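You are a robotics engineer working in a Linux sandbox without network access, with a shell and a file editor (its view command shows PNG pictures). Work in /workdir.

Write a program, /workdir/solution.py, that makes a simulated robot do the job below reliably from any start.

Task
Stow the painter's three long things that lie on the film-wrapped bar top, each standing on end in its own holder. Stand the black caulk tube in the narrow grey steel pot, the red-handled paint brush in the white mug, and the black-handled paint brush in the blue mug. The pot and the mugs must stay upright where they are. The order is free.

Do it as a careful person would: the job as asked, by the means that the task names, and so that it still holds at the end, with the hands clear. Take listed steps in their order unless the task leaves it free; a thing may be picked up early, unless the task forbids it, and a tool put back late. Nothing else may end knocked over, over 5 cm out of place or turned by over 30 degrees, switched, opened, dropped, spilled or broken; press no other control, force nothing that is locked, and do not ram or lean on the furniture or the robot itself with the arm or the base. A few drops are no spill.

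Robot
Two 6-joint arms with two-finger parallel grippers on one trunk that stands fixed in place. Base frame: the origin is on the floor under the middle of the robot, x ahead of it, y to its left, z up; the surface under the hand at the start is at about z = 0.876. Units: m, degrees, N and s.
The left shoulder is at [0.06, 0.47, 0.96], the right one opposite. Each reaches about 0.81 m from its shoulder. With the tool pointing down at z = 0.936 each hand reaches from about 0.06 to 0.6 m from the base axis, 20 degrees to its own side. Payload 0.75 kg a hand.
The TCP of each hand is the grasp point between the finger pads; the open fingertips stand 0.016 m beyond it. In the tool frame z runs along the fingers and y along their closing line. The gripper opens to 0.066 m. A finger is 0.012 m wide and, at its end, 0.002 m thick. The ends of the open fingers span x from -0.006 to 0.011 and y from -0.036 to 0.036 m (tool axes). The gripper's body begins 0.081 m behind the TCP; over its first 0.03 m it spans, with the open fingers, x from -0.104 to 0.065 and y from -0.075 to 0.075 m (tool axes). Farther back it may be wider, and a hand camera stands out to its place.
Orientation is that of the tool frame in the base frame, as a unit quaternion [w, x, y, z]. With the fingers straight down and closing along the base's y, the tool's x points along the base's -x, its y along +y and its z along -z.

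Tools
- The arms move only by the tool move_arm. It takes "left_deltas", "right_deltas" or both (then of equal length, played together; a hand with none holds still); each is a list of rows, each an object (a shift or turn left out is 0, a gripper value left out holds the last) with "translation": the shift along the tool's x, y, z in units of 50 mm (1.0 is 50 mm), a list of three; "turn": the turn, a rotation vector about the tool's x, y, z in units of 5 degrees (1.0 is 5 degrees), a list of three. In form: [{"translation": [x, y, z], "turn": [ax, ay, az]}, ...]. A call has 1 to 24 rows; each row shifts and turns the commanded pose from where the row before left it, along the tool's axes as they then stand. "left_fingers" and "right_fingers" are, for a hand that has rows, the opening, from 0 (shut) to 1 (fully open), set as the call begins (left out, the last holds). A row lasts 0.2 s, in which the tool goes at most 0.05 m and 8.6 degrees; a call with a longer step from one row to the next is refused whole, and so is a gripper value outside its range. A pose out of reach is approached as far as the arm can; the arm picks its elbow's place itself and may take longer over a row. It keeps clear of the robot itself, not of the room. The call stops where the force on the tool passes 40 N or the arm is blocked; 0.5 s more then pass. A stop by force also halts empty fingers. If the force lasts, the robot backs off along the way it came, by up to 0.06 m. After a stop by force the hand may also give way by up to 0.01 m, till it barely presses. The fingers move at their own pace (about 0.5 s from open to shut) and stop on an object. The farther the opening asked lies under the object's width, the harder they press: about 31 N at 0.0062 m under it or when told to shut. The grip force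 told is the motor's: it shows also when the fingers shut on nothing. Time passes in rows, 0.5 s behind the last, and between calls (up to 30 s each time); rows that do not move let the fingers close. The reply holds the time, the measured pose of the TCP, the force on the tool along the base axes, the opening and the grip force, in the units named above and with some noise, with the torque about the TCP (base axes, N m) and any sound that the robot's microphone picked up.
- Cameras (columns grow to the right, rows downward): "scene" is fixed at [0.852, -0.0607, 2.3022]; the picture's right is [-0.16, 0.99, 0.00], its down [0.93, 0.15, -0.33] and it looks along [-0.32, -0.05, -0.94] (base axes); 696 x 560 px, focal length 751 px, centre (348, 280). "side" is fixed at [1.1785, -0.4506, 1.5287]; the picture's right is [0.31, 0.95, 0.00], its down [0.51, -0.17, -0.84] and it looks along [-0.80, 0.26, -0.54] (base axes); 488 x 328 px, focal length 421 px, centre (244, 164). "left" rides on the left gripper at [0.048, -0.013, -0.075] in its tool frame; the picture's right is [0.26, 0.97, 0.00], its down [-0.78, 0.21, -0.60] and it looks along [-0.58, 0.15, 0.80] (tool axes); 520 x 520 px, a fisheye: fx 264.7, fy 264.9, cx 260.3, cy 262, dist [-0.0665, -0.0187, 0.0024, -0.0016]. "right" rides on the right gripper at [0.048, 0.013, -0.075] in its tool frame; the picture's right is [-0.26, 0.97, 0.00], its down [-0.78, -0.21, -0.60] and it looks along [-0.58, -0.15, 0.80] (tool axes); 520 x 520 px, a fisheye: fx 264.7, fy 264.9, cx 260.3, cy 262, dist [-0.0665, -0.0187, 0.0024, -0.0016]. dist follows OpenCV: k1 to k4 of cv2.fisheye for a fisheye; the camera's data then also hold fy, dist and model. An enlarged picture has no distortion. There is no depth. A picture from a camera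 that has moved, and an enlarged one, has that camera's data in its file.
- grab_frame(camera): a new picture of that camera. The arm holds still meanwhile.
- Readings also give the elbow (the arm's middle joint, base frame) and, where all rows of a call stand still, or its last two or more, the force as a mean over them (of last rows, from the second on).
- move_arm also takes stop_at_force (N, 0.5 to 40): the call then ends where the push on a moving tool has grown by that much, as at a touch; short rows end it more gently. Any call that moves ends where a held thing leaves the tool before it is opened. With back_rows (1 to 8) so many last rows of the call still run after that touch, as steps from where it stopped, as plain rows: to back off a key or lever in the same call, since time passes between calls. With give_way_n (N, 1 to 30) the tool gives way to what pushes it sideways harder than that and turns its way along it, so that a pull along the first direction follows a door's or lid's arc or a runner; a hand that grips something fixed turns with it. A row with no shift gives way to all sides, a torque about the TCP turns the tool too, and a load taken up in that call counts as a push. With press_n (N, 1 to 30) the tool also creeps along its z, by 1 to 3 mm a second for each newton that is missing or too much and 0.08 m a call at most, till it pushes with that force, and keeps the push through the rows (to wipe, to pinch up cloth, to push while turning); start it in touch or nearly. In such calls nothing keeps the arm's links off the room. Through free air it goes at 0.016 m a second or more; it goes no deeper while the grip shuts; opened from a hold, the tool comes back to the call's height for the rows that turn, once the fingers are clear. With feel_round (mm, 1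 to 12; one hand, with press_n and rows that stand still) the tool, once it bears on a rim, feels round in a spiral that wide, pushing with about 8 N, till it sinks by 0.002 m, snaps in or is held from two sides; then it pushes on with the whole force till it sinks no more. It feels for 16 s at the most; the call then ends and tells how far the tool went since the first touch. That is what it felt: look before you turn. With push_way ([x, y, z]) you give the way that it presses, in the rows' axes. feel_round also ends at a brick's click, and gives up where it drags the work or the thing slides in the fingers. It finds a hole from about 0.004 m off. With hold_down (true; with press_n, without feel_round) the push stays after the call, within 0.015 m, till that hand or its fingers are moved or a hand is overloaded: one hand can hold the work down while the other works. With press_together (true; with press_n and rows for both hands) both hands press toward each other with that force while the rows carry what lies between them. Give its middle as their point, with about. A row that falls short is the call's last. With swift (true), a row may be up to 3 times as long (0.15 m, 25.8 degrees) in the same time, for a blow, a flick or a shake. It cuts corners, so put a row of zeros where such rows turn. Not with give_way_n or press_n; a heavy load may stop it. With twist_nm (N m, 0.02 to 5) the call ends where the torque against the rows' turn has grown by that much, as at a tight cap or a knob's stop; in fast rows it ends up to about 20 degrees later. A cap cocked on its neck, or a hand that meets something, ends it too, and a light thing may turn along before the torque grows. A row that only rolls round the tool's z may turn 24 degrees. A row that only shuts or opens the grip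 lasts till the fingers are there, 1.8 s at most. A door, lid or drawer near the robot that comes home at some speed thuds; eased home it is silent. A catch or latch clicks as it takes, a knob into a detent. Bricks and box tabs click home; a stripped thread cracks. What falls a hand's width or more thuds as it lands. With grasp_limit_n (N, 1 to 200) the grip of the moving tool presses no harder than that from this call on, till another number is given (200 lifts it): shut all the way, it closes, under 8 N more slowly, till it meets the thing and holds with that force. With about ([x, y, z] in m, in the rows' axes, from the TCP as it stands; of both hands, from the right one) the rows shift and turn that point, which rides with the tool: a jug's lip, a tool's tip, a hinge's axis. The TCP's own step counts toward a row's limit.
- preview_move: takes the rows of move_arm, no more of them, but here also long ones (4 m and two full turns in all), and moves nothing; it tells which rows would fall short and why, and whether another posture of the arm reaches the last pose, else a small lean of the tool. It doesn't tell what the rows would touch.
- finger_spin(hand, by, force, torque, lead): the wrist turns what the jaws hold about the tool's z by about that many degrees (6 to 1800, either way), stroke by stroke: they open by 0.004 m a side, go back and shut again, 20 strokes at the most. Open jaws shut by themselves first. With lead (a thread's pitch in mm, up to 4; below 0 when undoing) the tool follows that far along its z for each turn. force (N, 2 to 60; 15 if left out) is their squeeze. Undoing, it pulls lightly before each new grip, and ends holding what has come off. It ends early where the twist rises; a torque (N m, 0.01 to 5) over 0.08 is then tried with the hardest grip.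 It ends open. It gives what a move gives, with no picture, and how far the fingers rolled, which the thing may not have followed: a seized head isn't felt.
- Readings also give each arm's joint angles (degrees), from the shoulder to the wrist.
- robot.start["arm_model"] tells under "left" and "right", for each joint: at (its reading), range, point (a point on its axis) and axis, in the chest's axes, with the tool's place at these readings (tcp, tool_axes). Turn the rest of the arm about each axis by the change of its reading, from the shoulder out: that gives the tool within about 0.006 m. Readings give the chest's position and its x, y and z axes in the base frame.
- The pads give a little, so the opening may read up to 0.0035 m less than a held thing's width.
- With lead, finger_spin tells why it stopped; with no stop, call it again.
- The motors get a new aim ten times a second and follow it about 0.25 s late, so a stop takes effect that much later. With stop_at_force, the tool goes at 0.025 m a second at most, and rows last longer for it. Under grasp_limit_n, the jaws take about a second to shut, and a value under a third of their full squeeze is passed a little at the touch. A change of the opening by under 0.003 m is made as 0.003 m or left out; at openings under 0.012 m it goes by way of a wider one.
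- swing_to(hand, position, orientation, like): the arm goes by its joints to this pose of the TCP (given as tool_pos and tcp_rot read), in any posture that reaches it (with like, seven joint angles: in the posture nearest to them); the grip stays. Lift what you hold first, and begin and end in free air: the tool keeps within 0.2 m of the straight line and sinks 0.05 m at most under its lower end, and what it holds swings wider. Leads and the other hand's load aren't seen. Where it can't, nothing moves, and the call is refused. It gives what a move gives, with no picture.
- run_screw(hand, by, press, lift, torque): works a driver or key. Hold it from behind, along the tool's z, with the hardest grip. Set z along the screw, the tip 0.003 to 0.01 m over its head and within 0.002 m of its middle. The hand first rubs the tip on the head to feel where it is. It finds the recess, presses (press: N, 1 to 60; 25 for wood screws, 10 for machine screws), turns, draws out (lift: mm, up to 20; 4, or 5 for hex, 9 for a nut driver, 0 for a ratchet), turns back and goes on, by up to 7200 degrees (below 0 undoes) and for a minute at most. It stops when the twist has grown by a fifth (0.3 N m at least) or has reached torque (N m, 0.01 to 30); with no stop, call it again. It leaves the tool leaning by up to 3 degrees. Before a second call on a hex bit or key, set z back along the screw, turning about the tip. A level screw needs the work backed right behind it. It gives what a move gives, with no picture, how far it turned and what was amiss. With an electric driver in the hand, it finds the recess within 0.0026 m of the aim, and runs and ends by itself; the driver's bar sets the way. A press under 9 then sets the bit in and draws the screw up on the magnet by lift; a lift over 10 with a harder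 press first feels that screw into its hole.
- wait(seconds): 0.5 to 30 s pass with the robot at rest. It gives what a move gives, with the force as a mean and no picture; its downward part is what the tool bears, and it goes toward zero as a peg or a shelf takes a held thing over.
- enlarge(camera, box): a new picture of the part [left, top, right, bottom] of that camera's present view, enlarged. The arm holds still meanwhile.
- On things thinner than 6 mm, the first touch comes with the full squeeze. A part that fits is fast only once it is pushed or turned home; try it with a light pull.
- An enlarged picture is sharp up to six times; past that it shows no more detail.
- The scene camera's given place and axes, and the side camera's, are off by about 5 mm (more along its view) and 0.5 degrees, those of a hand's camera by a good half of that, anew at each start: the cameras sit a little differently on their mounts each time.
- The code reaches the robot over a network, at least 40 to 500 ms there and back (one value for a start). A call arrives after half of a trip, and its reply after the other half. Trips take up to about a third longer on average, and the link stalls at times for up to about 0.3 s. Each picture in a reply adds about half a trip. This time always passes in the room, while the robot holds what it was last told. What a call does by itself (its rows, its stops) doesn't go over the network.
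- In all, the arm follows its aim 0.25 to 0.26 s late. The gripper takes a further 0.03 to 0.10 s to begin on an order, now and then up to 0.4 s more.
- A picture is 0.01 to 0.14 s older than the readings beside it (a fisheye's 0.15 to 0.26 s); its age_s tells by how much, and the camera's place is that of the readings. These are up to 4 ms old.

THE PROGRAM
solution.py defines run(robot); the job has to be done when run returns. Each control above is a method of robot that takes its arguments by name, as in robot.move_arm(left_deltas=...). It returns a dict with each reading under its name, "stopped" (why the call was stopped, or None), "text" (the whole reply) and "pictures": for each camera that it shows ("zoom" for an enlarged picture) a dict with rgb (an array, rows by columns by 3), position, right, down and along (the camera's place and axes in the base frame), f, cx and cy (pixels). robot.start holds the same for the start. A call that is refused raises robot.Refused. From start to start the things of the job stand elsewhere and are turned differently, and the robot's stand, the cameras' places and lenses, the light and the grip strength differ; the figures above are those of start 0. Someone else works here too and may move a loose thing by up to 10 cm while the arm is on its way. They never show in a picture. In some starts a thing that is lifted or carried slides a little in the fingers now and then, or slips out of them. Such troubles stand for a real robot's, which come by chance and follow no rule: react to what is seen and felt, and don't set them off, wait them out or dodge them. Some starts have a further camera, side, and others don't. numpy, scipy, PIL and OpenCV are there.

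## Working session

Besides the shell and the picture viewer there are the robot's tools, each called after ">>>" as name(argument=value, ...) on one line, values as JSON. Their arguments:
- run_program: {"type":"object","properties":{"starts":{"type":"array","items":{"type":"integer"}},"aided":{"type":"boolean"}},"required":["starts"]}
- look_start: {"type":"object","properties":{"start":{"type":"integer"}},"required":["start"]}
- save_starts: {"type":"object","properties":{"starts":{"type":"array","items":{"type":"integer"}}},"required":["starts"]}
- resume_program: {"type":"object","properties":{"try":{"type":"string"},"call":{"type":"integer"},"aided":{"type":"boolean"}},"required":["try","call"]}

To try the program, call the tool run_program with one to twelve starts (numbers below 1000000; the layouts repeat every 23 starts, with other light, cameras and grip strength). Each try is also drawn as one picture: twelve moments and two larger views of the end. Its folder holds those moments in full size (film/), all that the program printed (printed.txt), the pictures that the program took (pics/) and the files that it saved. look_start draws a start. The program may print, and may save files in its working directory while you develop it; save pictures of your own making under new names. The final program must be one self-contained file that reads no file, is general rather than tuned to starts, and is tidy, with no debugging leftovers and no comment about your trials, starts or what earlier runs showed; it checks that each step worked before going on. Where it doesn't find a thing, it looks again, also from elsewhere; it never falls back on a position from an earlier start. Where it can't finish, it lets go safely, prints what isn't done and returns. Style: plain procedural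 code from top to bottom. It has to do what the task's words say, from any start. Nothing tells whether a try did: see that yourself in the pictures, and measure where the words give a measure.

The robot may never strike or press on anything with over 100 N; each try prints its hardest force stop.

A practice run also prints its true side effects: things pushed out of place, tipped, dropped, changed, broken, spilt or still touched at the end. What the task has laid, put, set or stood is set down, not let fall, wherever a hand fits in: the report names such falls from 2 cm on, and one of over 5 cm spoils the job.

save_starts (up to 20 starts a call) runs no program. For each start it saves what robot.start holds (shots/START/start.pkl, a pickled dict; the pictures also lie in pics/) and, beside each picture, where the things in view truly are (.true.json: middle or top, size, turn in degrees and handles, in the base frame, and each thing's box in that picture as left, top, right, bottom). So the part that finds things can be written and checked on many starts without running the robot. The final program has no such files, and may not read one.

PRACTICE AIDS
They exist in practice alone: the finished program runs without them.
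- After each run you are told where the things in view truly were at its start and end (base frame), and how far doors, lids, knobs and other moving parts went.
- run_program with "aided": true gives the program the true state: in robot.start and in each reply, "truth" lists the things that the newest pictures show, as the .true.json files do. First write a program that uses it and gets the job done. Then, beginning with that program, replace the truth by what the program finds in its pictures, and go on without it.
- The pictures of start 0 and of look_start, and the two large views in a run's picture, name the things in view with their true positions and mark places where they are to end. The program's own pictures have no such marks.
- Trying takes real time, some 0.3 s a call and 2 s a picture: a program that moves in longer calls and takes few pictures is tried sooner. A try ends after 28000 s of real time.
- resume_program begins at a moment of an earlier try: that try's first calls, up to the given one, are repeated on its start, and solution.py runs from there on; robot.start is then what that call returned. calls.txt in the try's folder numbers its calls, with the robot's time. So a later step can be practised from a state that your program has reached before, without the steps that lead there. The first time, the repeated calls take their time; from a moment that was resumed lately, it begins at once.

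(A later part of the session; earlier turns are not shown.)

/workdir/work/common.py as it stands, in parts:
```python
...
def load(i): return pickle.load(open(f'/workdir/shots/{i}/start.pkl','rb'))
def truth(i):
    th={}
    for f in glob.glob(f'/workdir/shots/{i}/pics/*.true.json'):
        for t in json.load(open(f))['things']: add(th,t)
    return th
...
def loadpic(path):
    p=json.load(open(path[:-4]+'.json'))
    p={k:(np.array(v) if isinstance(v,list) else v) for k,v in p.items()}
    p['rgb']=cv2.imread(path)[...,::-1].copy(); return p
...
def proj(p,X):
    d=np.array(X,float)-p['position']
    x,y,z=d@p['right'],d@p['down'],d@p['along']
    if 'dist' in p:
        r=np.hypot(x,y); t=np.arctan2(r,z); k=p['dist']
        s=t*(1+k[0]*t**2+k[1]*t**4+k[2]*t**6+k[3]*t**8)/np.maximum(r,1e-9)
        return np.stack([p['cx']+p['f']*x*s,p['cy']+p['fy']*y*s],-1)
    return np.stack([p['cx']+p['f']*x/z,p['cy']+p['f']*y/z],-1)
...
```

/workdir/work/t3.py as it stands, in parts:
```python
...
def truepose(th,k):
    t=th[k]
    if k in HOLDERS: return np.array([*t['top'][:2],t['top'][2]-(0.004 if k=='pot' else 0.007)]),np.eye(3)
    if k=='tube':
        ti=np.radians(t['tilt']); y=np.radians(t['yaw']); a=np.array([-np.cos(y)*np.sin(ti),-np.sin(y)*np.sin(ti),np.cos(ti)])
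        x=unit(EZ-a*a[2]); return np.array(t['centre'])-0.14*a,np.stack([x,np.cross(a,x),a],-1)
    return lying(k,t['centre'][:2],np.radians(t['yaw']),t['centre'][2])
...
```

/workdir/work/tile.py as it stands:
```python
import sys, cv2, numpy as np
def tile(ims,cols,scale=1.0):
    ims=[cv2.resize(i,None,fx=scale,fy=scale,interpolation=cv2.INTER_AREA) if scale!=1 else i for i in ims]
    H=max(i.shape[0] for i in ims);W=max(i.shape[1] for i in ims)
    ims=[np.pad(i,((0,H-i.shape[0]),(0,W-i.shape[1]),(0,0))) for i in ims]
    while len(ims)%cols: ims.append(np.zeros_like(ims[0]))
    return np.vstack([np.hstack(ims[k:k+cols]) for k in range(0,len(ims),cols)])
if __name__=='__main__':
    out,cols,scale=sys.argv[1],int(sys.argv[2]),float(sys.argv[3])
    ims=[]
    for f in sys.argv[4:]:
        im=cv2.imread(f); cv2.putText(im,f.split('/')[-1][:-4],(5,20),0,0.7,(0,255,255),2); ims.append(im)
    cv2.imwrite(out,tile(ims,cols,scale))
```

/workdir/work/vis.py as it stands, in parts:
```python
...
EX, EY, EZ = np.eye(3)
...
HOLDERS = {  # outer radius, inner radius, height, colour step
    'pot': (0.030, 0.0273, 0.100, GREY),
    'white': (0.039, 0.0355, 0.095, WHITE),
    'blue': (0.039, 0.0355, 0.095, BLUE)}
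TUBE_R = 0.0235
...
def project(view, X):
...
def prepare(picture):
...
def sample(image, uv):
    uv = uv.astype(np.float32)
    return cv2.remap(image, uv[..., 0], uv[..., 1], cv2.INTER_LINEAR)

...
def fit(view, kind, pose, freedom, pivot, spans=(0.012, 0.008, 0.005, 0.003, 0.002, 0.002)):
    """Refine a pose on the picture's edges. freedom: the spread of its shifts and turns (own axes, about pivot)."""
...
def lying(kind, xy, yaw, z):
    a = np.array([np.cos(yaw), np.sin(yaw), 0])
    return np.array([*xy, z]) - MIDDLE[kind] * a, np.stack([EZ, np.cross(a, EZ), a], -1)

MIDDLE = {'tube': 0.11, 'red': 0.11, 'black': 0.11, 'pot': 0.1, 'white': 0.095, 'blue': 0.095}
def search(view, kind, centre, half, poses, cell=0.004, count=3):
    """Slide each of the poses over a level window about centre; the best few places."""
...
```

View /workdir/work/a.png

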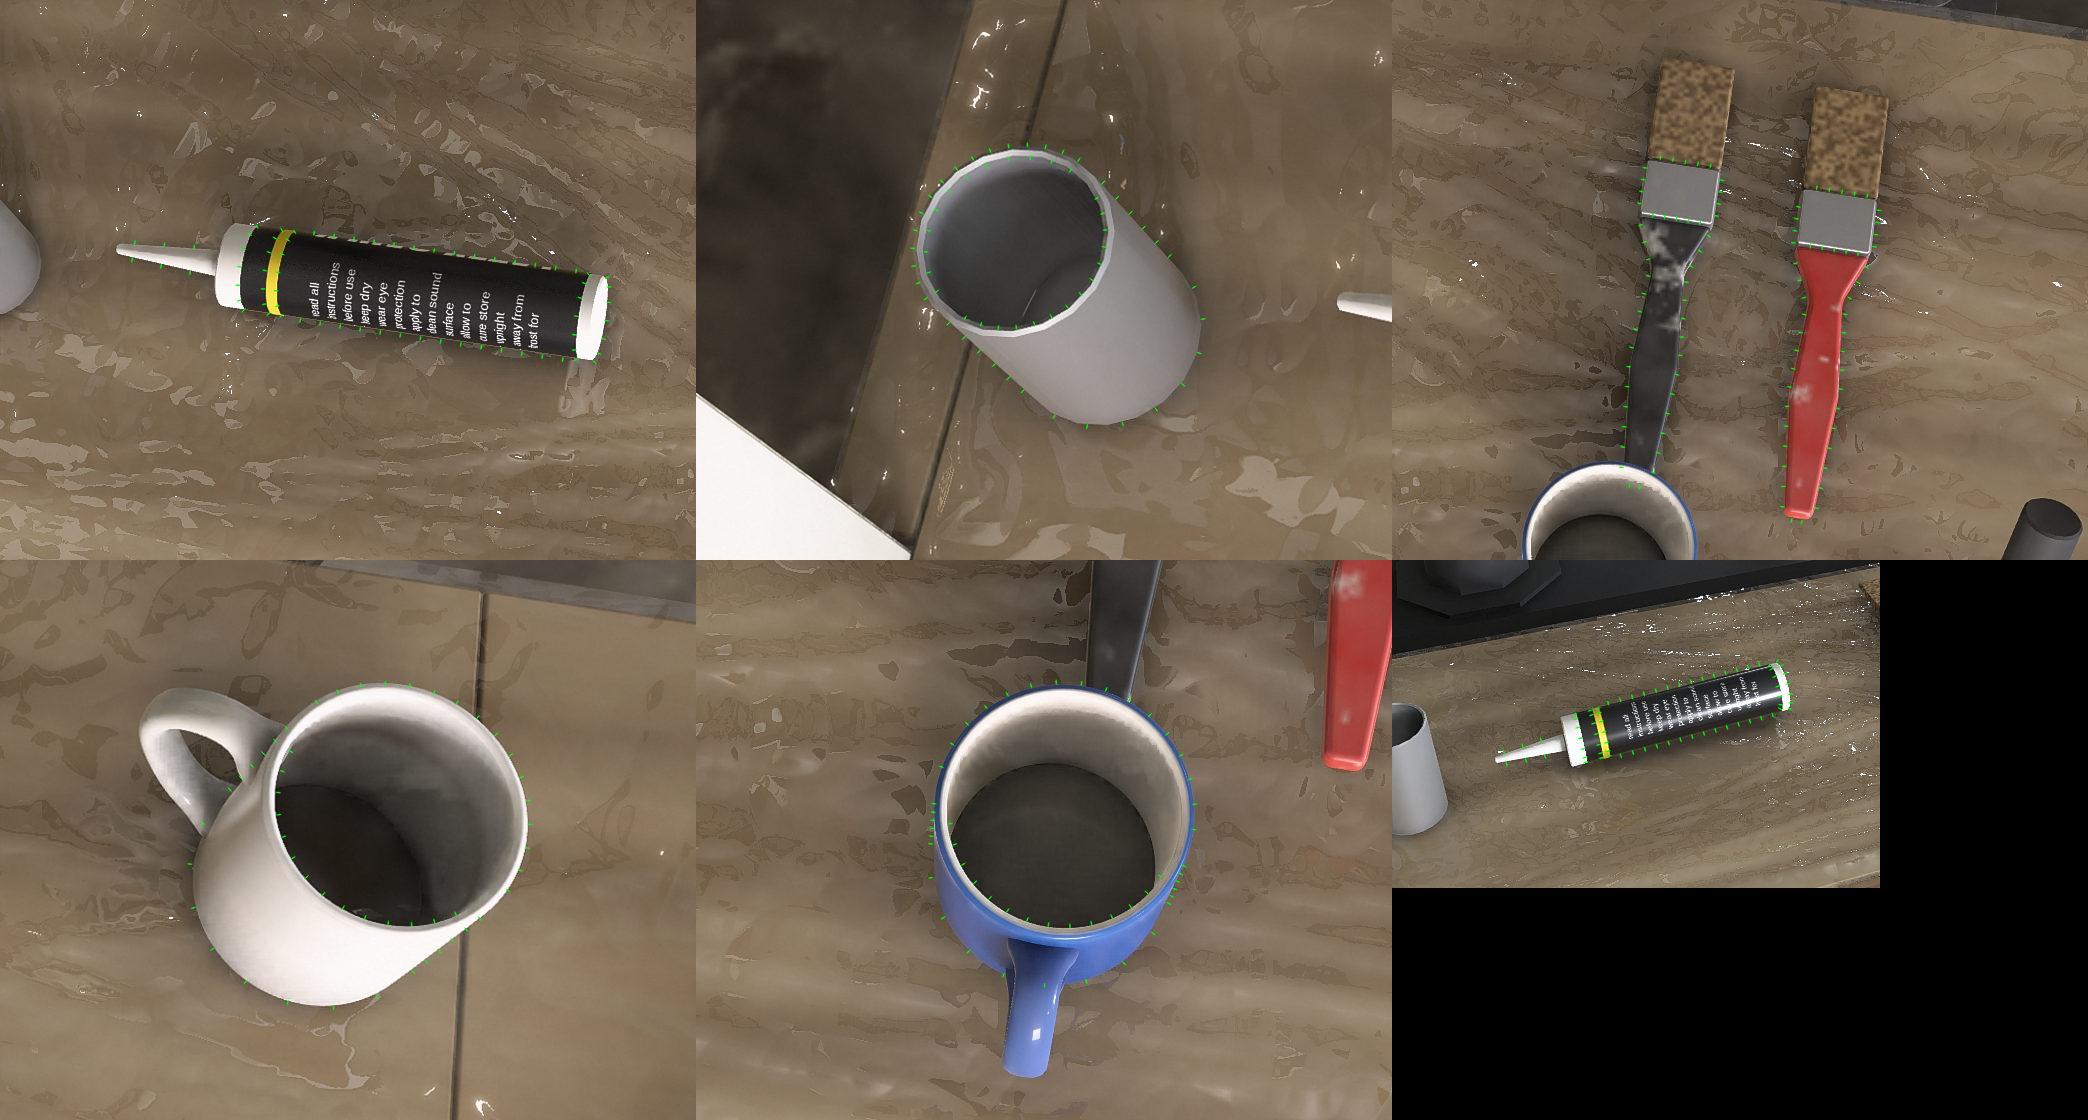

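```bash
cd /workdir/work; cat > t4.py <<'E'
from t3 import *
TOP=0.876
LEVEL={'tube':0.903,'red':0.895,'black':0.895}
def cands(v,k):
    if k in HOLDERS:
        out=[]
        for x in np.arange(0.3,0.8,0.12):
            for y in np.arange(-0.66,0.67,0.12):
                c=np.array([x,y,TOP+0.003+MIDDLE[k]])
                out+=search(v,k,c,(0.06,0.06),[(c-MIDDLE[k]*EZ,np.eye(3))],cell=0.003)
        out.sort(key=lambda f:-f[0]); return out[:4]
    c=np.array([0.52,0,LEVEL[k]])
    return search(v,k,c,(0.28,0.68),[lying(k,c[:2],a,c[2]) for a in np.radians(np.arange(0,360,4))],count=12)
if __name__=='__main__':
  cam=sys.argv[1]
  for i in range(int(sys.argv[2]),int(sys.argv[3])):
    th=truth(i); v=prepare(load(i)['pictures'][cam]); s=f'{i:2d} '; t=time.time()
    for k in ('tube','red','black','pot','white','blue'):
        res=[]
        for sc,p in cands(v,k):
            fr=np.array([.01,.01,.003,.02,.02,.001]) if k in HOLDERS else np.array([.003,.01,.01,.06,.02,.01])
            pose,s2=fit(v,k,p,fr,MIDDLE[k],spans=(0.008,0.005,0.003))
            p0=truepose(th,k) if k in th else pose
            e=np.linalg.norm((pose[0]+MIDDLE[k]*pose[1][:,2]-p0[0]-MIDDLE[k]*p0[1][:,2])[:2])+np.linalg.norm(pose[1][:,2]-p0[1][:,2])*0.05
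            res.append((sc,s2,e))
        good=[r for r in res if r[2]<0.03]; bad=[r for r in res if r[2]>=0.03]
        g=max(good,key=lambda r:r[0]+r[1]) if good else (0,0,0); b=max(bad,key=lambda r:r[0]+r[1]) if bad else (0,0,0)
        s+=f"{k} {g[0]:.2f}/{g[1]:.2f} {g[2]*1000:2.0f} ({b[0]:.2f}/{b[1]:.2f}){'!' if b[0]+b[1]>g[0]+g[1] else ' '}| "
    print(s,round(time.time()-t,1),flush=True)
E
OMP_NUM_THREADS=1 python3 t4.py scene 0 20 > o1.txt & OMP_NUM_THREADS=1 python3 t4.py scene 20 40 > o2.txt; wait; cat o1.txt o2.txt
```

```text
 0 tube 0.47/0.62  4 (0.33/0.38) | red 0.76/0.77  5 (0.47/0.42) | black 0.37/0.45  4 (0.41/0.42)!| pot 0.65/0.72  5 (0.37/0.38) | white 0.71/0.80  4 (0.69/0.84)!| blue 0.38/0.44  5 (0.39/0.40) |  3.1
 1 tube 0.43/0.44 14 (0.30/0.27) | red 0.71/0.71  8 (0.39/0.40) | black 0.42/0.45  9 (0.40/0.39) | pot 0.65/0.59  9 (0.42/0.36) | white 0.53/0.63  7 (0.45/0.52) | blue 0.35/0.42 10 (0.34/0.36) |  3.1
 2 tube 0.48/0.54 10 (0.32/0.35) | red 0.74/0.79  5 (0.40/0.43) | black 0.47/0.50  6 (0.41/0.42) | pot 0.77/0.71  5 (0.35/0.40) | white 0.54/0.66  5 (0.49/0.59) | blue 0.35/0.38  3 (0.36/0.37) |  2.8
 3 tube 0.49/0.56 15 (0.32/0.37) | red 0.76/0.77 16 (0.45/0.41) | black 0.49/0.51 17 (0.42/0.35) | pot 0.67/0.73 16 (0.32/0.39) | white 0.59/0.66 16 (0.57/0.67)!| blue 0.34/0.39 16 (0.37/0.37) |  3.0
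 4 tube 0.38/0.45  6 (0.30/0.32) | red 0.68/0.74  8 (0.37/0.42) | black 0.46/0.46 10 (0.47/0.41) | pot 0.55/0.55  5 (0.37/0.36) | white 0.55/0.62  7 (0.46/0.57) | blue 0.41/0.44 10 (0.35/0.36) |  3.1
 5 tube 0.43/0.49 12 (0.33/0.33) | red 0.78/0.81  7 (0.42/0.43) | black 0.49/0.50  6 (0.36/0.41) | pot 0.70/0.74  6 (0.35/0.35) | white 0.52/0.70  5 (0.42/0.57) | blue 0.34/0.40  5 (0.36/0.39)!|  3.1
 6 tube 0.47/0.52 23 (0.30/0.32) | red 0.64/0.73 21 (0.35/0.41) | black 0.42/0.48 22 (0.41/0.39) | pot 0.61/0.58 15 (0.36/0.34) | white 0.54/0.64  0 (0.00/0.00) | blue 0.35/0.41 18 (0.35/0.36) |  4.6
 7 tube 0.48/0.53 11 (0.32/0.33) | red 0.66/0.73 10 (0.37/0.39) | black 0.43/0.49  9 (0.42/0.42) | pot 0.67/0.66  6 (0.34/0.33) | white 0.56/0.65  0 (0.00/0.00) | blue 0.35/0.41 10 (0.36/0.37) |  3.2
 8 tube 0.47/0.56 11 (0.34/0.37) | red 0.68/0.74  7 (0.43/0.41) | black 0.47/0.49  7 (0.39/0.38) | pot 0.60/0.63  7 (0.33/0.35) | white 0.59/0.67  0 (0.00/0.00) | blue 0.36/0.38  2 (0.36/0.36) |  3.2
 9 tube 0.45/0.51 14 (0.35/0.34) | red 0.73/0.76 10 (0.42/0.39) | black 0.48/0.52  9 (0.41/0.37) | pot 0.75/0.75 13 (0.35/0.41) | white 0.57/0.70  8 (0.51/0.58) | blue 0.35/0.38 10 (0.36/0.39)!|  3.0
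10 tube 0.51/0.60 12 (0.34/0.38) | red 0.68/0.79 10 (0.43/0.46) | black 0.49/0.53  9 (0.41/0.39) | pot 0.61/0.65  9 (0.38/0.39) | white 0.59/0.68 10 (0.53/0.65) | blue 0.33/0.41  8 (0.37/0.39)!|  3.0
11 tube 0.41/0.49 15 (0.31/0.32) | red 0.63/0.56 10 (0.41/0.39) | black 0.48/0.48  9 (0.38/0.35) | pot 0.69/0.68 11 (0.33/0.34) | white 0.49/0.70  9 (0.46/0.61) | blue 0.37/0.42  8 (0.36/0.37) |  3.2
12 tube 0.46/0.49 11 (0.35/0.30) | red 0.68/0.79 12 (0.39/0.43) | black 0.43/0.49 11 (0.43/0.41) | pot 0.65/0.62 12 (0.38/0.38) | white 0.49/0.65 13 (0.44/0.50) | blue 0.36/0.43 15 (0.35/0.37) |  3.4
13 tube 0.42/0.53  3 (0.33/0.36) | red 0.78/0.76  1 (0.46/0.39) | black 0.45/0.50  1 (0.38/0.42) | pot 0.77/0.71  0 (0.00/0.00) | white 0.59/0.71  4 (0.49/0.66) | blue 0.33/0.36  4 (0.37/0.37)!|  3.3
14 tube 0.41/0.48 11 (0.33/0.32) | red 0.70/0.72  6 (0.39/0.41) | black 0.43/0.47  9 (0.44/0.35) | pot 0.64/0.61 10 (0.34/0.36) | white 0.52/0.65  0 (0.00/0.00) | blue 0.37/0.42 11 (0.34/0.37) |  3.2
15 tube 0.45/0.59  7 (0.36/0.36) | red 0.69/0.83  4 (0.40/0.49) | black 0.47/0.52  4 (0.37/0.44) | pot 0.68/0.70  5 (0.39/0.42) | white 0.49/0.63  5 (0.56/0.64)!| blue 0.40/0.45  6 (0.36/0.39) |  3.1
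16 tube 0.48/0.53 13 (0.31/0.36) | red 0.67/0.67 14 (0.39/0.34) | black 0.45/0.51 13 (0.40/0.42) | pot 0.62/0.60  5 (0.37/0.41) | white 0.60/0.67 12 (0.57/0.63) | blue 0.33/0.38  5 (0.36/0.36)!|  3.7
17 tube 0.47/0.50 22 (0.33/0.35) | red 0.76/0.75 17 (0.44/0.39) | black 0.46/0.50 17 (0.38/0.36) | pot 0.66/0.67 17 (0.36/0.41) | white 0.62/0.68 17 (0.58/0.65) | blue 0.36/0.39 15 (0.38/0.38)!|  3.0
18 tube 0.45/0.58 27 (0.34/0.38) | red 0.71/0.77 24 (0.42/0.43) | black 0.44/0.51 23 (0.38/0.40) | pot 0.66/0.65 23 (0.32/0.38) | white 0.58/0.69 24 (0.56/0.64) | blue 0.36/0.40 19 (0.35/0.37) |  2.7
19 tube 0.44/0.46 16 (0.28/0.32) | red 0.66/0.68  8 (0.40/0.40) | black 0.41/0.47  9 (0.37/0.41) | pot 0.52/0.51  8 (0.35/0.37) | white 0.53/0.62 10 (0.47/0.52) | blue 0.36/0.40 10 (0.35/0.35) |  2.7
20 tube 0.44/0.46 16 (0.27/0.29) | red 0.70/0.72 17 (0.43/0.39) | black 0.00/0.00  0 (0.45/0.43)!| pot 0.63/0.59 16 (0.39/0.34) | white 0.55/0.57 19 (0.48/0.56) | blue 0.42/0.46 19 (0.36/0.35) |  3.2
21 tube 0.45/0.53 22 (0.29/0.34) | red 0.66/0.77 25 (0.41/0.46) | black 0.47/0.53 25 (0.43/0.41) | pot 0.66/0.65 18 (0.34/0.39) | white 0.49/0.55 27 (0.41/0.50) | blue 0.31/0.39 26 (0.35/0.35)!|  3.1
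22 tube 0.48/0.59 10 (0.35/0.39) | red 0.79/0.81 12 (0.49/0.45) | black 0.48/0.53 11 (0.38/0.37) | pot 0.70/0.80  0 (0.00/0.00) | white 0.49/0.60 12 (0.60/0.68)!| blue 0.36/0.38 13 (0.33/0.34) |  2.9
23 tube 0.38/0.47 19 (0.30/0.30) | red 0.76/0.75 14 (0.42/0.39) | black 0.48/0.49 14 (0.38/0.33) | pot 0.70/0.70  0 (0.00/0.00) | white 0.60/0.67  0 (0.00/0.00) | blue 0.36/0.42 12 (0.38/0.38) |  3.1
24 tube 0.46/0.54 10 (0.31/0.35) | red 0.67/0.75  2 (0.38/0.42) | black 0.43/0.49  4 (0.41/0.41) | pot 0.59/0.59  6 (0.34/0.38) | white 0.49/0.62  0 (0.00/0.00) | blue 0.36/0.38  5 (0.34/0.36) |  3.2
25 tube 0.48/0.49 14 (0.28/0.32) | red 0.72/0.75 13 (0.38/0.41) | black 0.45/0.47 14 (0.37/0.39) | pot 0.70/0.63 13 (0.34/0.38) | white 0.58/0.68 12 (0.50/0.58) | blue 0.35/0.38 12 (0.36/0.38)!|  3.2
26 tube 0.46/0.59  8 (0.35/0.38) | red 0.76/0.79  9 (0.47/0.42) | black 0.48/0.52  9 (0.40/0.43) | pot 0.62/0.71 12 (0.35/0.38) | white 0.62/0.75  9 (0.68/0.50) | blue 0.37/0.33  7 (0.39/0.40)!|  3.3
27 tube 0.47/0.58  9 (0.32/0.38) | red 0.75/0.80  7 (0.48/0.42) | black 0.46/0.50  6 (0.47/0.37) | pot 0.65/0.73  5 (0.33/0.38) | white 0.70/0.81  5 (0.73/0.83)!| blue 0.41/0.43  1 (0.39/0.41) |  3.2
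28 tube 0.45/0.46 17 (0.34/0.28) | red 0.76/0.79 14 (0.41/0.43) | black 0.49/0.50 14 (0.38/0.41) | pot 0.63/0.70 12 (0.36/0.35) | white 0.58/0.67 14 (0.40/0.53) | blue 0.35/0.43 12 (0.36/0.38) |  3.1
29 tube 0.48/0.58 13 (0.32/0.38) | red 0.74/0.78 12 (0.46/0.44) | black 0.51/0.55 12 (0.40/0.37) | pot 0.75/0.75  8 (0.33/0.37) | white 0.59/0.69  0 (0.00/0.00) | blue 0.32/0.40  6 (0.37/0.38)!|  3.2
30 tube 0.38/0.47  7 (0.26/0.27) | red 0.49/0.47  4 (0.31/0.25) | black 0.37/0.40  6 (0.47/0.41)!| pot 0.66/0.65  9 (0.38/0.37) | white 0.55/0.61  3 (0.49/0.57) | blue 0.42/0.46  7 (0.36/0.35) |  3.3
31 tube 0.43/0.51  7 (0.31/0.32) | red 0.71/0.75  4 (0.41/0.43) | black 0.44/0.47  5 (0.39/0.35) | pot 0.82/0.77  4 (0.36/0.37) | white 0.56/0.68  0 (0.00/0.00) | blue 0.40/0.43  3 (0.37/0.39) |  3.0
32 tube 0.45/0.51 26 (0.34/0.30) | red 0.70/0.80 26 (0.31/0.64) | black 0.44/0.53 22 (0.40/0.40) | pot 0.75/0.73 16 (0.38/0.40) | white 0.53/0.62 28 (0.39/0.51) | blue 0.36/0.43 25 (0.35/0.37) |  3.3
33 tube 0.45/0.48  7 (0.30/0.30) | red 0.72/0.76  3 (0.39/0.42) | black 0.48/0.50  6 (0.41/0.41) | pot 0.62/0.62  4 (0.39/0.38) | white 0.55/0.62  5 (0.48/0.52) | blue 0.37/0.42  7 (0.35/0.36) |  3.3
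34 tube 0.35/0.47 19 (0.25/0.31) | red 0.34/0.34 12 (0.33/0.26) | black 0.42/0.43 12 (0.50/0.45)!| pot 0.62/0.61 14 (0.41/0.36) | white 0.47/0.64 11 (0.53/0.63)!| blue 0.41/0.47 10 (0.34/0.35) |  3.3
35 tube 0.43/0.54 14 (0.32/0.38) | red 0.73/0.74  7 (0.48/0.37) | black 0.50/0.48  8 (0.40/0.42) | pot 0.73/0.77 11 (0.50/0.50) | white 0.68/0.81  5 (0.72/0.79)!| blue 0.44/0.45  6 (0.43/0.44) |  3.6
36 tube 0.44/0.51 16 (0.34/0.33) | red 0.75/0.78 11 (0.48/0.43) | black 0.48/0.52 11 (0.41/0.36) | pot 0.64/0.74 12 (0.34/0.36) | white 0.62/0.67 10 (0.55/0.67) | blue 0.33/0.40  6 (0.40/0.40)!|  3.4
37 tube 0.43/0.47 17 (0.30/0.32) | red 0.68/0.78  9 (0.40/0.42) | black 0.46/0.52 10 (0.36/0.36) | pot 0.71/0.71 12 (0.35/0.36) | white 0.53/0.65  8 (0.47/0.57) | blue 0.34/0.39  9 (0.35/0.38) |  3.0
38 tube 0.47/0.55  8 (0.34/0.35) | red 0.67/0.78  7 (0.41/0.45) | black 0.42/0.52  8 (0.38/0.40) | pot 0.60/0.58 10 (0.38/0.40) | white 0.55/0.63  7 (0.51/0.59) | blue 0.35/0.40 10 (0.36/0.38)!|  2.8
39 tube 0.44/0.56 13 (0.34/0.35) | red 0.54/0.55 16 (0.26/0.25) | black 0.49/0.52 11 (0.39/0.39) | pot 0.73/0.68  8 (0.35/0.37) | white 0.61/0.63 11 (0.54/0.65) | blue 0.35/0.40  7 (0.38/0.38)!|  2.8
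```

```bash
cd /workdir/work; cat > t5.py <<'E'
from t3 import *
import collections
S=collections.defaultdict(list)
def probes(k,eye):
    az=np.arctan2(eye[1],eye[0])
    def ring(z,r,angs): return np.array([[r*np.cos(az+a),r*np.sin(az+a),z] for a in angs])
    A=np.linspace(-0.8,0.8,5)
    if k=='tube': return {'tube body':np.vstack([ring(z,TUBE_R,A) for z in (0.02,0.06,0.1,0.14,0.168)]),'ring':ring(0.179,TUBE_R,A),'cap':ring(0.204,TUBE_R,A),'tube out':np.vstack([ring(z,0.034,[-1.57,1.57]) for z in (0.02,0.06,0.1,0.14)])}
    if k in HOLDERS:
        o,i,h,_=HOLDERS[k]
        return {k+' wall':np.vstack([ring(z,o,[-0.8,-0.5,0.5,0.8]) for z in (0.03,0.06)]),k+' rim':ring(h,(o+i)/2,np.arange(8)*0.785),k+' in':ring(h,i*0.5,A),k+' farin':ring(h,i*0.85,A+np.pi),k+' out':ring(h,o+0.007,A+np.pi)}
    f=np.sign(eye[0])
    return {k+' handle':np.array([[f*.0065,0,z] for z in np.linspace(0.02,0.125,10)]),'ferrule':np.array([[f*.008,y,z] for z in (0.143,0.158) for y in (-0.01,0,0.01)]),'bristle':np.array([[f*.007,y,z] for z in (0.18,0.195,0.21) for y in (-0.01,0,0.01)]),'brush out':np.array([[0,y,z] for z in (0.03,0.08,0.11) for y in (-0.02,0.02)])}
for cam in ('scene','side','left','right'):
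  S.clear()
  for i in range(40):
    th=truth(i); v=prepare(load(i)['pictures'][cam])
    for k in th:
        p0=truepose(th,k); c=p0[0]+MIDDLE[k]*p0[1][:,2]
        uv=project(v,c)
        if not(10<uv[0]<v['rgb'].shape[1]-10 and 10<uv[1]<v['rgb'].shape[0]-10): continue
        cand=search(v,k,c,(0.03,0.03),[p0],cell=0.003)
        pose,sc=fit(v,k,cand[0][1],np.array([.01,.01,.01,.04,.04,.04]),MIDDLE[k])
        if sc<0.33: continue
        for n,X in probes(k,pose[1].T@(v['position']-pose[0])).items():
            S[n].append(np.median(sample(v['features'],project(v,pose[0]+X@pose[1].T)[None])[0],0))
  print(cam)
  for n,a in S.items():
    a=np.array(a); q=np.percentile(a,[3,50,97],axis=0); print(f'  {n:14s} {len(a):3d}',*[f'{c}[{q[0,j]:.2f} {q[1,j]:.2f} {q[2,j]:.2f}]' for j,c in enumerate('Lrb')])
E
python3 t5.py
```

```text
scene
  tube body       40 L[0.41 0.47 0.54] r[-0.04 0.03 0.08] b[-0.13 -0.06 0.01]
  ring            40 L[1.17 1.47 1.70] r[0.04 0.10 0.17] b[-0.74 -0.67 -0.62]
  cap             40 L[1.55 1.80 1.80] r[-0.02 0.02 0.06] b[-0.14 -0.07 -0.00]
  tube out        40 L[0.87 0.94 1.06] r[0.05 0.12 0.18] b[-0.32 -0.23 -0.15]
  pot wall        37 L[0.77 1.17 1.48] r[-0.02 0.06 0.12] b[-0.21 -0.11 -0.00]
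  pot rim         37 L[1.46 1.64 1.77] r[-0.03 0.02 0.05] b[-0.10 -0.04 0.01]
  pot in          37 L[0.43 0.68 0.87] r[-0.05 0.00 0.06] b[-0.13 -0.04 0.05]
  pot farin       37 L[0.47 0.70 1.07] r[-0.07 0.00 0.08] b[-0.11 -0.02 0.06]
  pot out         37 L[0.66 1.12 1.79] r[0.03 0.13 0.21] b[-0.34 -0.25 -0.13]
  red handle      40 L[0.86 0.97 1.07] r[0.71 0.87 0.97] b[-0.58 -0.50 -0.40]
  ferrule         80 L[1.18 1.38 1.56] r[-0.04 0.02 0.07] b[-0.13 -0.04 0.03]
  bristle         80 L[0.88 1.01 1.14] r[0.10 0.18 0.25] b[-0.42 -0.35 -0.28]
  brush out       80 L[0.73 0.88 1.08] r[0.05 0.12 0.18] b[-0.29 -0.21 -0.15]
  white wall      32 L[1.13 1.42 1.76] r[0.00 0.06 0.11] b[-0.20 -0.13 -0.04]
  white rim       32 L[1.55 1.74 1.79] r[-0.00 0.02 0.05] b[-0.10 -0.04 -0.01]
  white in        32 L[0.14 0.25 0.52] r[0.00 0.08 0.17] b[-0.25 -0.15 -0.06]
  white farin     32 L[0.92 1.07 1.33] r[-0.01 0.04 0.10] b[-0.19 -0.10 -0.04]
  white out       32 L[1.18 1.31 1.46] r[0.08 0.13 0.18] b[-0.32 -0.25 -0.18]
  black handle    40 L[0.53 0.58 0.66] r[-0.03 0.03 0.08] b[-0.14 -0.06 -0.00]
  blue wall       40 L[0.53 0.73 1.32] r[-0.15 -0.03 0.08] b[0.01 0.24 0.46]
  blue rim        40 L[1.33 1.49 1.66] r[-0.03 0.01 0.05] b[-0.09 -0.01 0.04]
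  blue in         40 L[0.24 0.47 0.56] r[-0.01 0.05 0.11] b[-0.21 -0.13 -0.06]
  blue farin      40 L[0.82 0.99 1.44] r[-0.01 0.05 0.11] b[-0.20 -0.13 -0.06]
  blue out        40 L[0.90 1.31 1.43] r[0.06 0.12 0.19] b[-0.32 -0.22 -0.13]
side
  tube body       39 L[0.44 0.51 0.71] r[-0.01 0.03 0.12] b[-0.17 -0.06 -0.01]
  ring            39 L[1.00 1.34 1.67] r[0.02 0.09 0.16] b[-0.63 -0.49 -0.38]
  cap             39 L[1.37 1.80 1.80] r[-0.01 0.02 0.10] b[-0.16 -0.06 -0.01]
  tube out        39 L[0.72 0.83 1.12] r[0.08 0.13 0.19] b[-0.32 -0.25 -0.18]
  pot wall        37 L[0.72 1.41 1.52] r[-0.01 0.03 0.13] b[-0.22 -0.05 0.01]
  pot rim         37 L[1.06 1.32 1.54] r[-0.02 0.03 0.06] b[-0.13 -0.07 0.01]
  pot in          37 L[0.42 0.63 0.78] r[-0.05 -0.01 0.03] b[-0.07 -0.00 0.09]
  pot farin       37 L[0.69 1.11 1.28] r[-0.04 -0.00 0.08] b[-0.12 -0.02 0.04]
  pot out         37 L[0.78 1.10 1.80] r[0.00 0.09 0.14] b[-0.28 -0.16 -0.04]
  red handle      40 L[0.77 0.88 1.13] r[0.33 0.95 1.01] b[-0.60 -0.55 -0.20]
  ferrule         80 L[0.93 1.06 1.79] r[-0.02 0.02 0.08] b[-0.14 -0.06 0.01]
  bristle         80 L[0.83 0.99 1.07] r[0.13 0.18 0.26] b[-0.41 -0.34 -0.29]
  brush out       80 L[0.66 0.80 1.09] r[0.08 0.14 0.30] b[-0.32 -0.24 -0.16]
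  white wall      32 L[1.06 1.80 1.80] r[-0.01 0.01 0.09] b[-0.17 -0.03 -0.00]
  white rim       32 L[1.21 1.68 1.74] r[-0.00 0.03 0.08] b[-0.14 -0.07 -0.01]
  white in        32 L[0.25 0.38 0.80] r[0.02 0.07 0.14] b[-0.23 -0.14 -0.05]
  white farin     32 L[1.10 1.80 1.80] r[-0.00 0.02 0.13] b[-0.18 -0.05 0.00]
  white out       32 L[0.88 1.01 1.17] r[0.08 0.14 0.21] b[-0.34 -0.26 -0.16]
  black handle    40 L[0.44 0.49 0.79] r[-0.01 0.03 0.10] b[-0.14 -0.07 0.00]
  blue wall       40 L[0.44 1.14 1.25] r[-0.39 -0.32 -0.21] b[0.59 0.81 0.93]
  blue rim        40 L[1.20 1.46 1.63] r[-0.01 0.03 0.08] b[-0.13 -0.04 0.03]
  blue in         40 L[0.32 0.42 0.75] r[0.02 0.05 0.13] b[-0.19 -0.13 -0.07]
  blue farin      40 L[1.19 1.73 1.80] r[0.01 0.04 0.12] b[-0.19 -0.08 -0.03]
  blue out        40 L[0.91 1.08 1.39] r[0.08 0.13 0.20] b[-0.32 -0.26 -0.19]
left
  red handle      39 L[0.93 1.21 1.66] r[0.36 0.53 0.81] b[-0.47 -0.32 -0.18]
  ferrule         61 L[1.38 1.65 1.80] r[-0.03 0.02 0.07] b[-0.11 -0.05 0.02]
  bristle         61 L[0.91 1.05 1.20] r[0.11 0.18 0.24] b[-0.41 -0.35 -0.28]
  brush out       61 L[0.71 0.98 1.21] r[0.05 0.12 0.17] b[-0.26 -0.21 -0.13]
  blue wall       34 L[0.57 0.61 0.74] r[-0.36 -0.31 -0.27] b[0.68 0.73 0.86]
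  blue rim        34 L[1.05 1.47 1.80] r[-0.03 0.01 0.06] b[-0.07 -0.02 0.03]
  blue in         34 L[0.52 0.61 0.73] r[-0.01 0.05 0.11] b[-0.16 -0.12 -0.04]
  blue farin      34 L[1.00 1.12 1.67] r[-0.03 0.04 0.10] b[-0.14 -0.10 -0.01]
  blue out        34 L[1.48 1.80 1.80] r[-0.02 0.01 0.06] b[-0.09 -0.04 0.00]
  black handle    22 L[0.56 0.67 0.74] r[-0.03 0.03 0.08] b[-0.12 -0.06 0.02]
  white wall       2 L[1.08 1.10 1.13] r[0.03 0.04 0.05] b[-0.12 -0.12 -0.12]
  white rim        2 L[1.16 1.24 1.33] r[0.03 0.03 0.04] b[-0.16 -0.14 -0.11]
  white in         2 L[0.57 0.59 0.61] r[0.02 0.03 0.03] b[-0.12 -0.11 -0.10]
  white farin      2 L[1.10 1.15 1.19] r[0.02 0.03 0.03] b[-0.13 -0.12 -0.12]
  white out        2 L[1.26 1.28 1.30] r[0.09 0.10 0.10] b[-0.24 -0.22 -0.21]
  tube body        1 L[0.26 0.26 0.26] r[0.06 0.06 0.06] b[-0.12 -0.12 -0.12]
  ring             1 L[0.00 0.00 0.00] r[0.00 0.00 0.00] b[0.00 0.00 0.00]
  cap              1 L[0.00 0.00 0.00] r[0.00 0.00 0.00] b[0.00 0.00 0.00]
  tube out         1 L[0.81 0.81 0.81] r[0.13 0.13 0.13] b[-0.23 -0.23 -0.23]
right
  pot wall        13 L[0.91 1.15 1.36] r[-0.04 0.02 0.04] b[-0.12 -0.06 0.05]
  pot rim         13 L[0.85 1.12 1.42] r[-0.03 -0.00 0.02] b[-0.06 -0.02 0.06]
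  pot in          13 L[0.47 0.60 0.81] r[-0.05 -0.01 0.01] b[-0.06 -0.01 0.07]
  pot farin       13 L[0.72 0.93 1.15] r[-0.04 -0.01 0.04] b[-0.09 -0.02 0.09]
  pot out         13 L[0.61 1.34 1.79] r[-0.04 0.02 0.10] b[-0.19 -0.08 0.07]
  tube body       20 L[0.35 0.39 0.42] r[-0.01 0.03 0.09] b[-0.15 -0.07 -0.03]
  ring            20 L[0.67 0.95 1.04] r[0.06 0.13 0.20] b[-0.78 -0.72 -0.36]
  cap             20 L[0.64 1.34 1.56] r[-0.03 0.02 0.11] b[-0.39 -0.09 0.06]
  tube out        20 L[0.94 1.03 1.14] r[0.06 0.11 0.17] b[-0.29 -0.21 -0.16]
  black handle     1 L[0.75 0.75 0.75] r[-0.02 -0.02 -0.02] b[-0.01 -0.01 -0.01]
  ferrule          3 L[1.77 1.80 1.80] r[-0.02 0.02 0.03] b[-0.05 -0.02 0.01]
  bristle          3 L[1.03 1.06 1.07] r[0.13 0.21 0.22] b[-0.40 -0.37 -0.30]
  brush out        3 L[0.63 0.71 0.90] r[0.07 0.19 0.23] b[-0.30 -0.29 -0.16]
  red handle       2 L[0.74 0.78 0.81] r[0.51 0.51 0.52] b[-0.35 -0.35 -0.35]
```

```bash
cd /workdir/work; python3 - <<'E'
from common import *
for i in (0,7,9,10,16,19,20):
    th=truth(i); print(i,[(k,th[k]['centre'],th[k]['tilt'],th[k]['foot_top_z']) for k in ('red','black')])
E
cat > t6.py <<'E'
from common import *
from tile import tile
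from scipy.spatial.transform import Rotation as Rot
HAND=np.array([[0.002,0.036,0.008,0.008],[0.004,0.042,-0.02,0.014],[0.008,0.047,-0.052,0.024],[0,0.055,-0.093,0.03],[0,0.02,-0.093,0.033],[0.053,0.013,-0.083,0.013],[-0.078,0,-0.105,0.033],[0,0,-0.14,0.035],[0,0,-0.2,0.042]])
HAND=np.vstack([HAND,HAND*[1,-1,1,1]])
FING=np.array([[-0.004,0,0.016],[0.008,0,0.016],[-0.004,0.003,0.016],[0.008,0.003,0.016],[-0.016,0,-0.055],[0.024,0,-0.055],[-0.016,0.025,-0.055],[0.032,0.015,-0.05],[0.032,0.025,-0.055],[-0.016,0,-0.075],[0.02,0,-0.075]])
P='/workdir/runs/004_start0/pics/'
ims=[]
for fs,p,q in ((('041_zoom','042_zoom','043_right'),[0.5487, -0.4009, 1.1217],[0.708, 0.002, 0.706, -0.002]),(('048_zoom','049_zoom','050_right'),[0.5485, -0.4006, 1.1225],[0.501, 0.5, 0.498, 0.501]),(('055_zoom','056_zoom','057_right'),[0.5496, -0.3997, 1.1493],[0.119, 0.777, -0.16, 0.596])):
    R=Rot.from_quat(np.roll(q,-1)).as_matrix()
    for f in fs:
        v=loadpic(P+f+'.png'); im=v['rgb'][...,::-1].copy()
        if 'zoom' in f:
          for s in HAND:
            X=p+R@s[:3]; uv=proj(v,X); cv2.circle(im,tuple(uv.astype(int)),int(s[3]*v['f']/np.linalg.norm(X-v['position'])),(0,255,0))
        else:
          for s in (1,-1):
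            F=(FING+[0,0.033,0])*[1,s,1]; F=np.vstack([a+(b-a)*t for a in F for b in F for t in np.linspace(0,1,6)])
            cv2.polylines(im,[cv2.convexHull(proj(v,p+F@R.T).astype(np.int32))],True,(0,255,0))
        ims.append(im)
cv2.imwrite('a.png',tile(ims,3,0.8))
E
python3 t6.py
```

```text
0 [('red', [0.441, 0.05, 0.895], 0, [0.886, 0.903]), ('black', [0.439, -0.03, 0.895], 0, [0.886, 0.903])]
7 [('red', [0.473, 0.194, 0.894], 2, [0.885, 0.904]), ('black', [0.411, 0.078, 0.895], 0, [0.887, 0.904])]
9 [('red', [0.542, 0.199, 0.895], 0, [0.886, 0.903]), ('black', [0.513, 0.025, 0.895], 0, [0.887, 0.904])]
10 [('red', [0.442, 0.25, 0.895], 0, [0.886, 0.903]), ('black', [0.41, 0.099, 0.895], 0, [0.886, 0.904])]
16 [('red', [0.377, 0.275, 0.886], 5, [0.875, 0.897]), ('black', [0.489, 0.07, 0.895], 0, [0.886, 0.903])]
19 [('red', [0.334, 0.37, 0.887], 3, [0.875, 0.899]), ('black', [0.455, 0.129, 0.895], 0, [0.887, 0.904])]
20 [('red', [0.472, 0.067, 0.895], 2, [0.885, 0.904]), ('black', [0.385, -0.031, 0.895], 0, [0.887, 0.903])]
```

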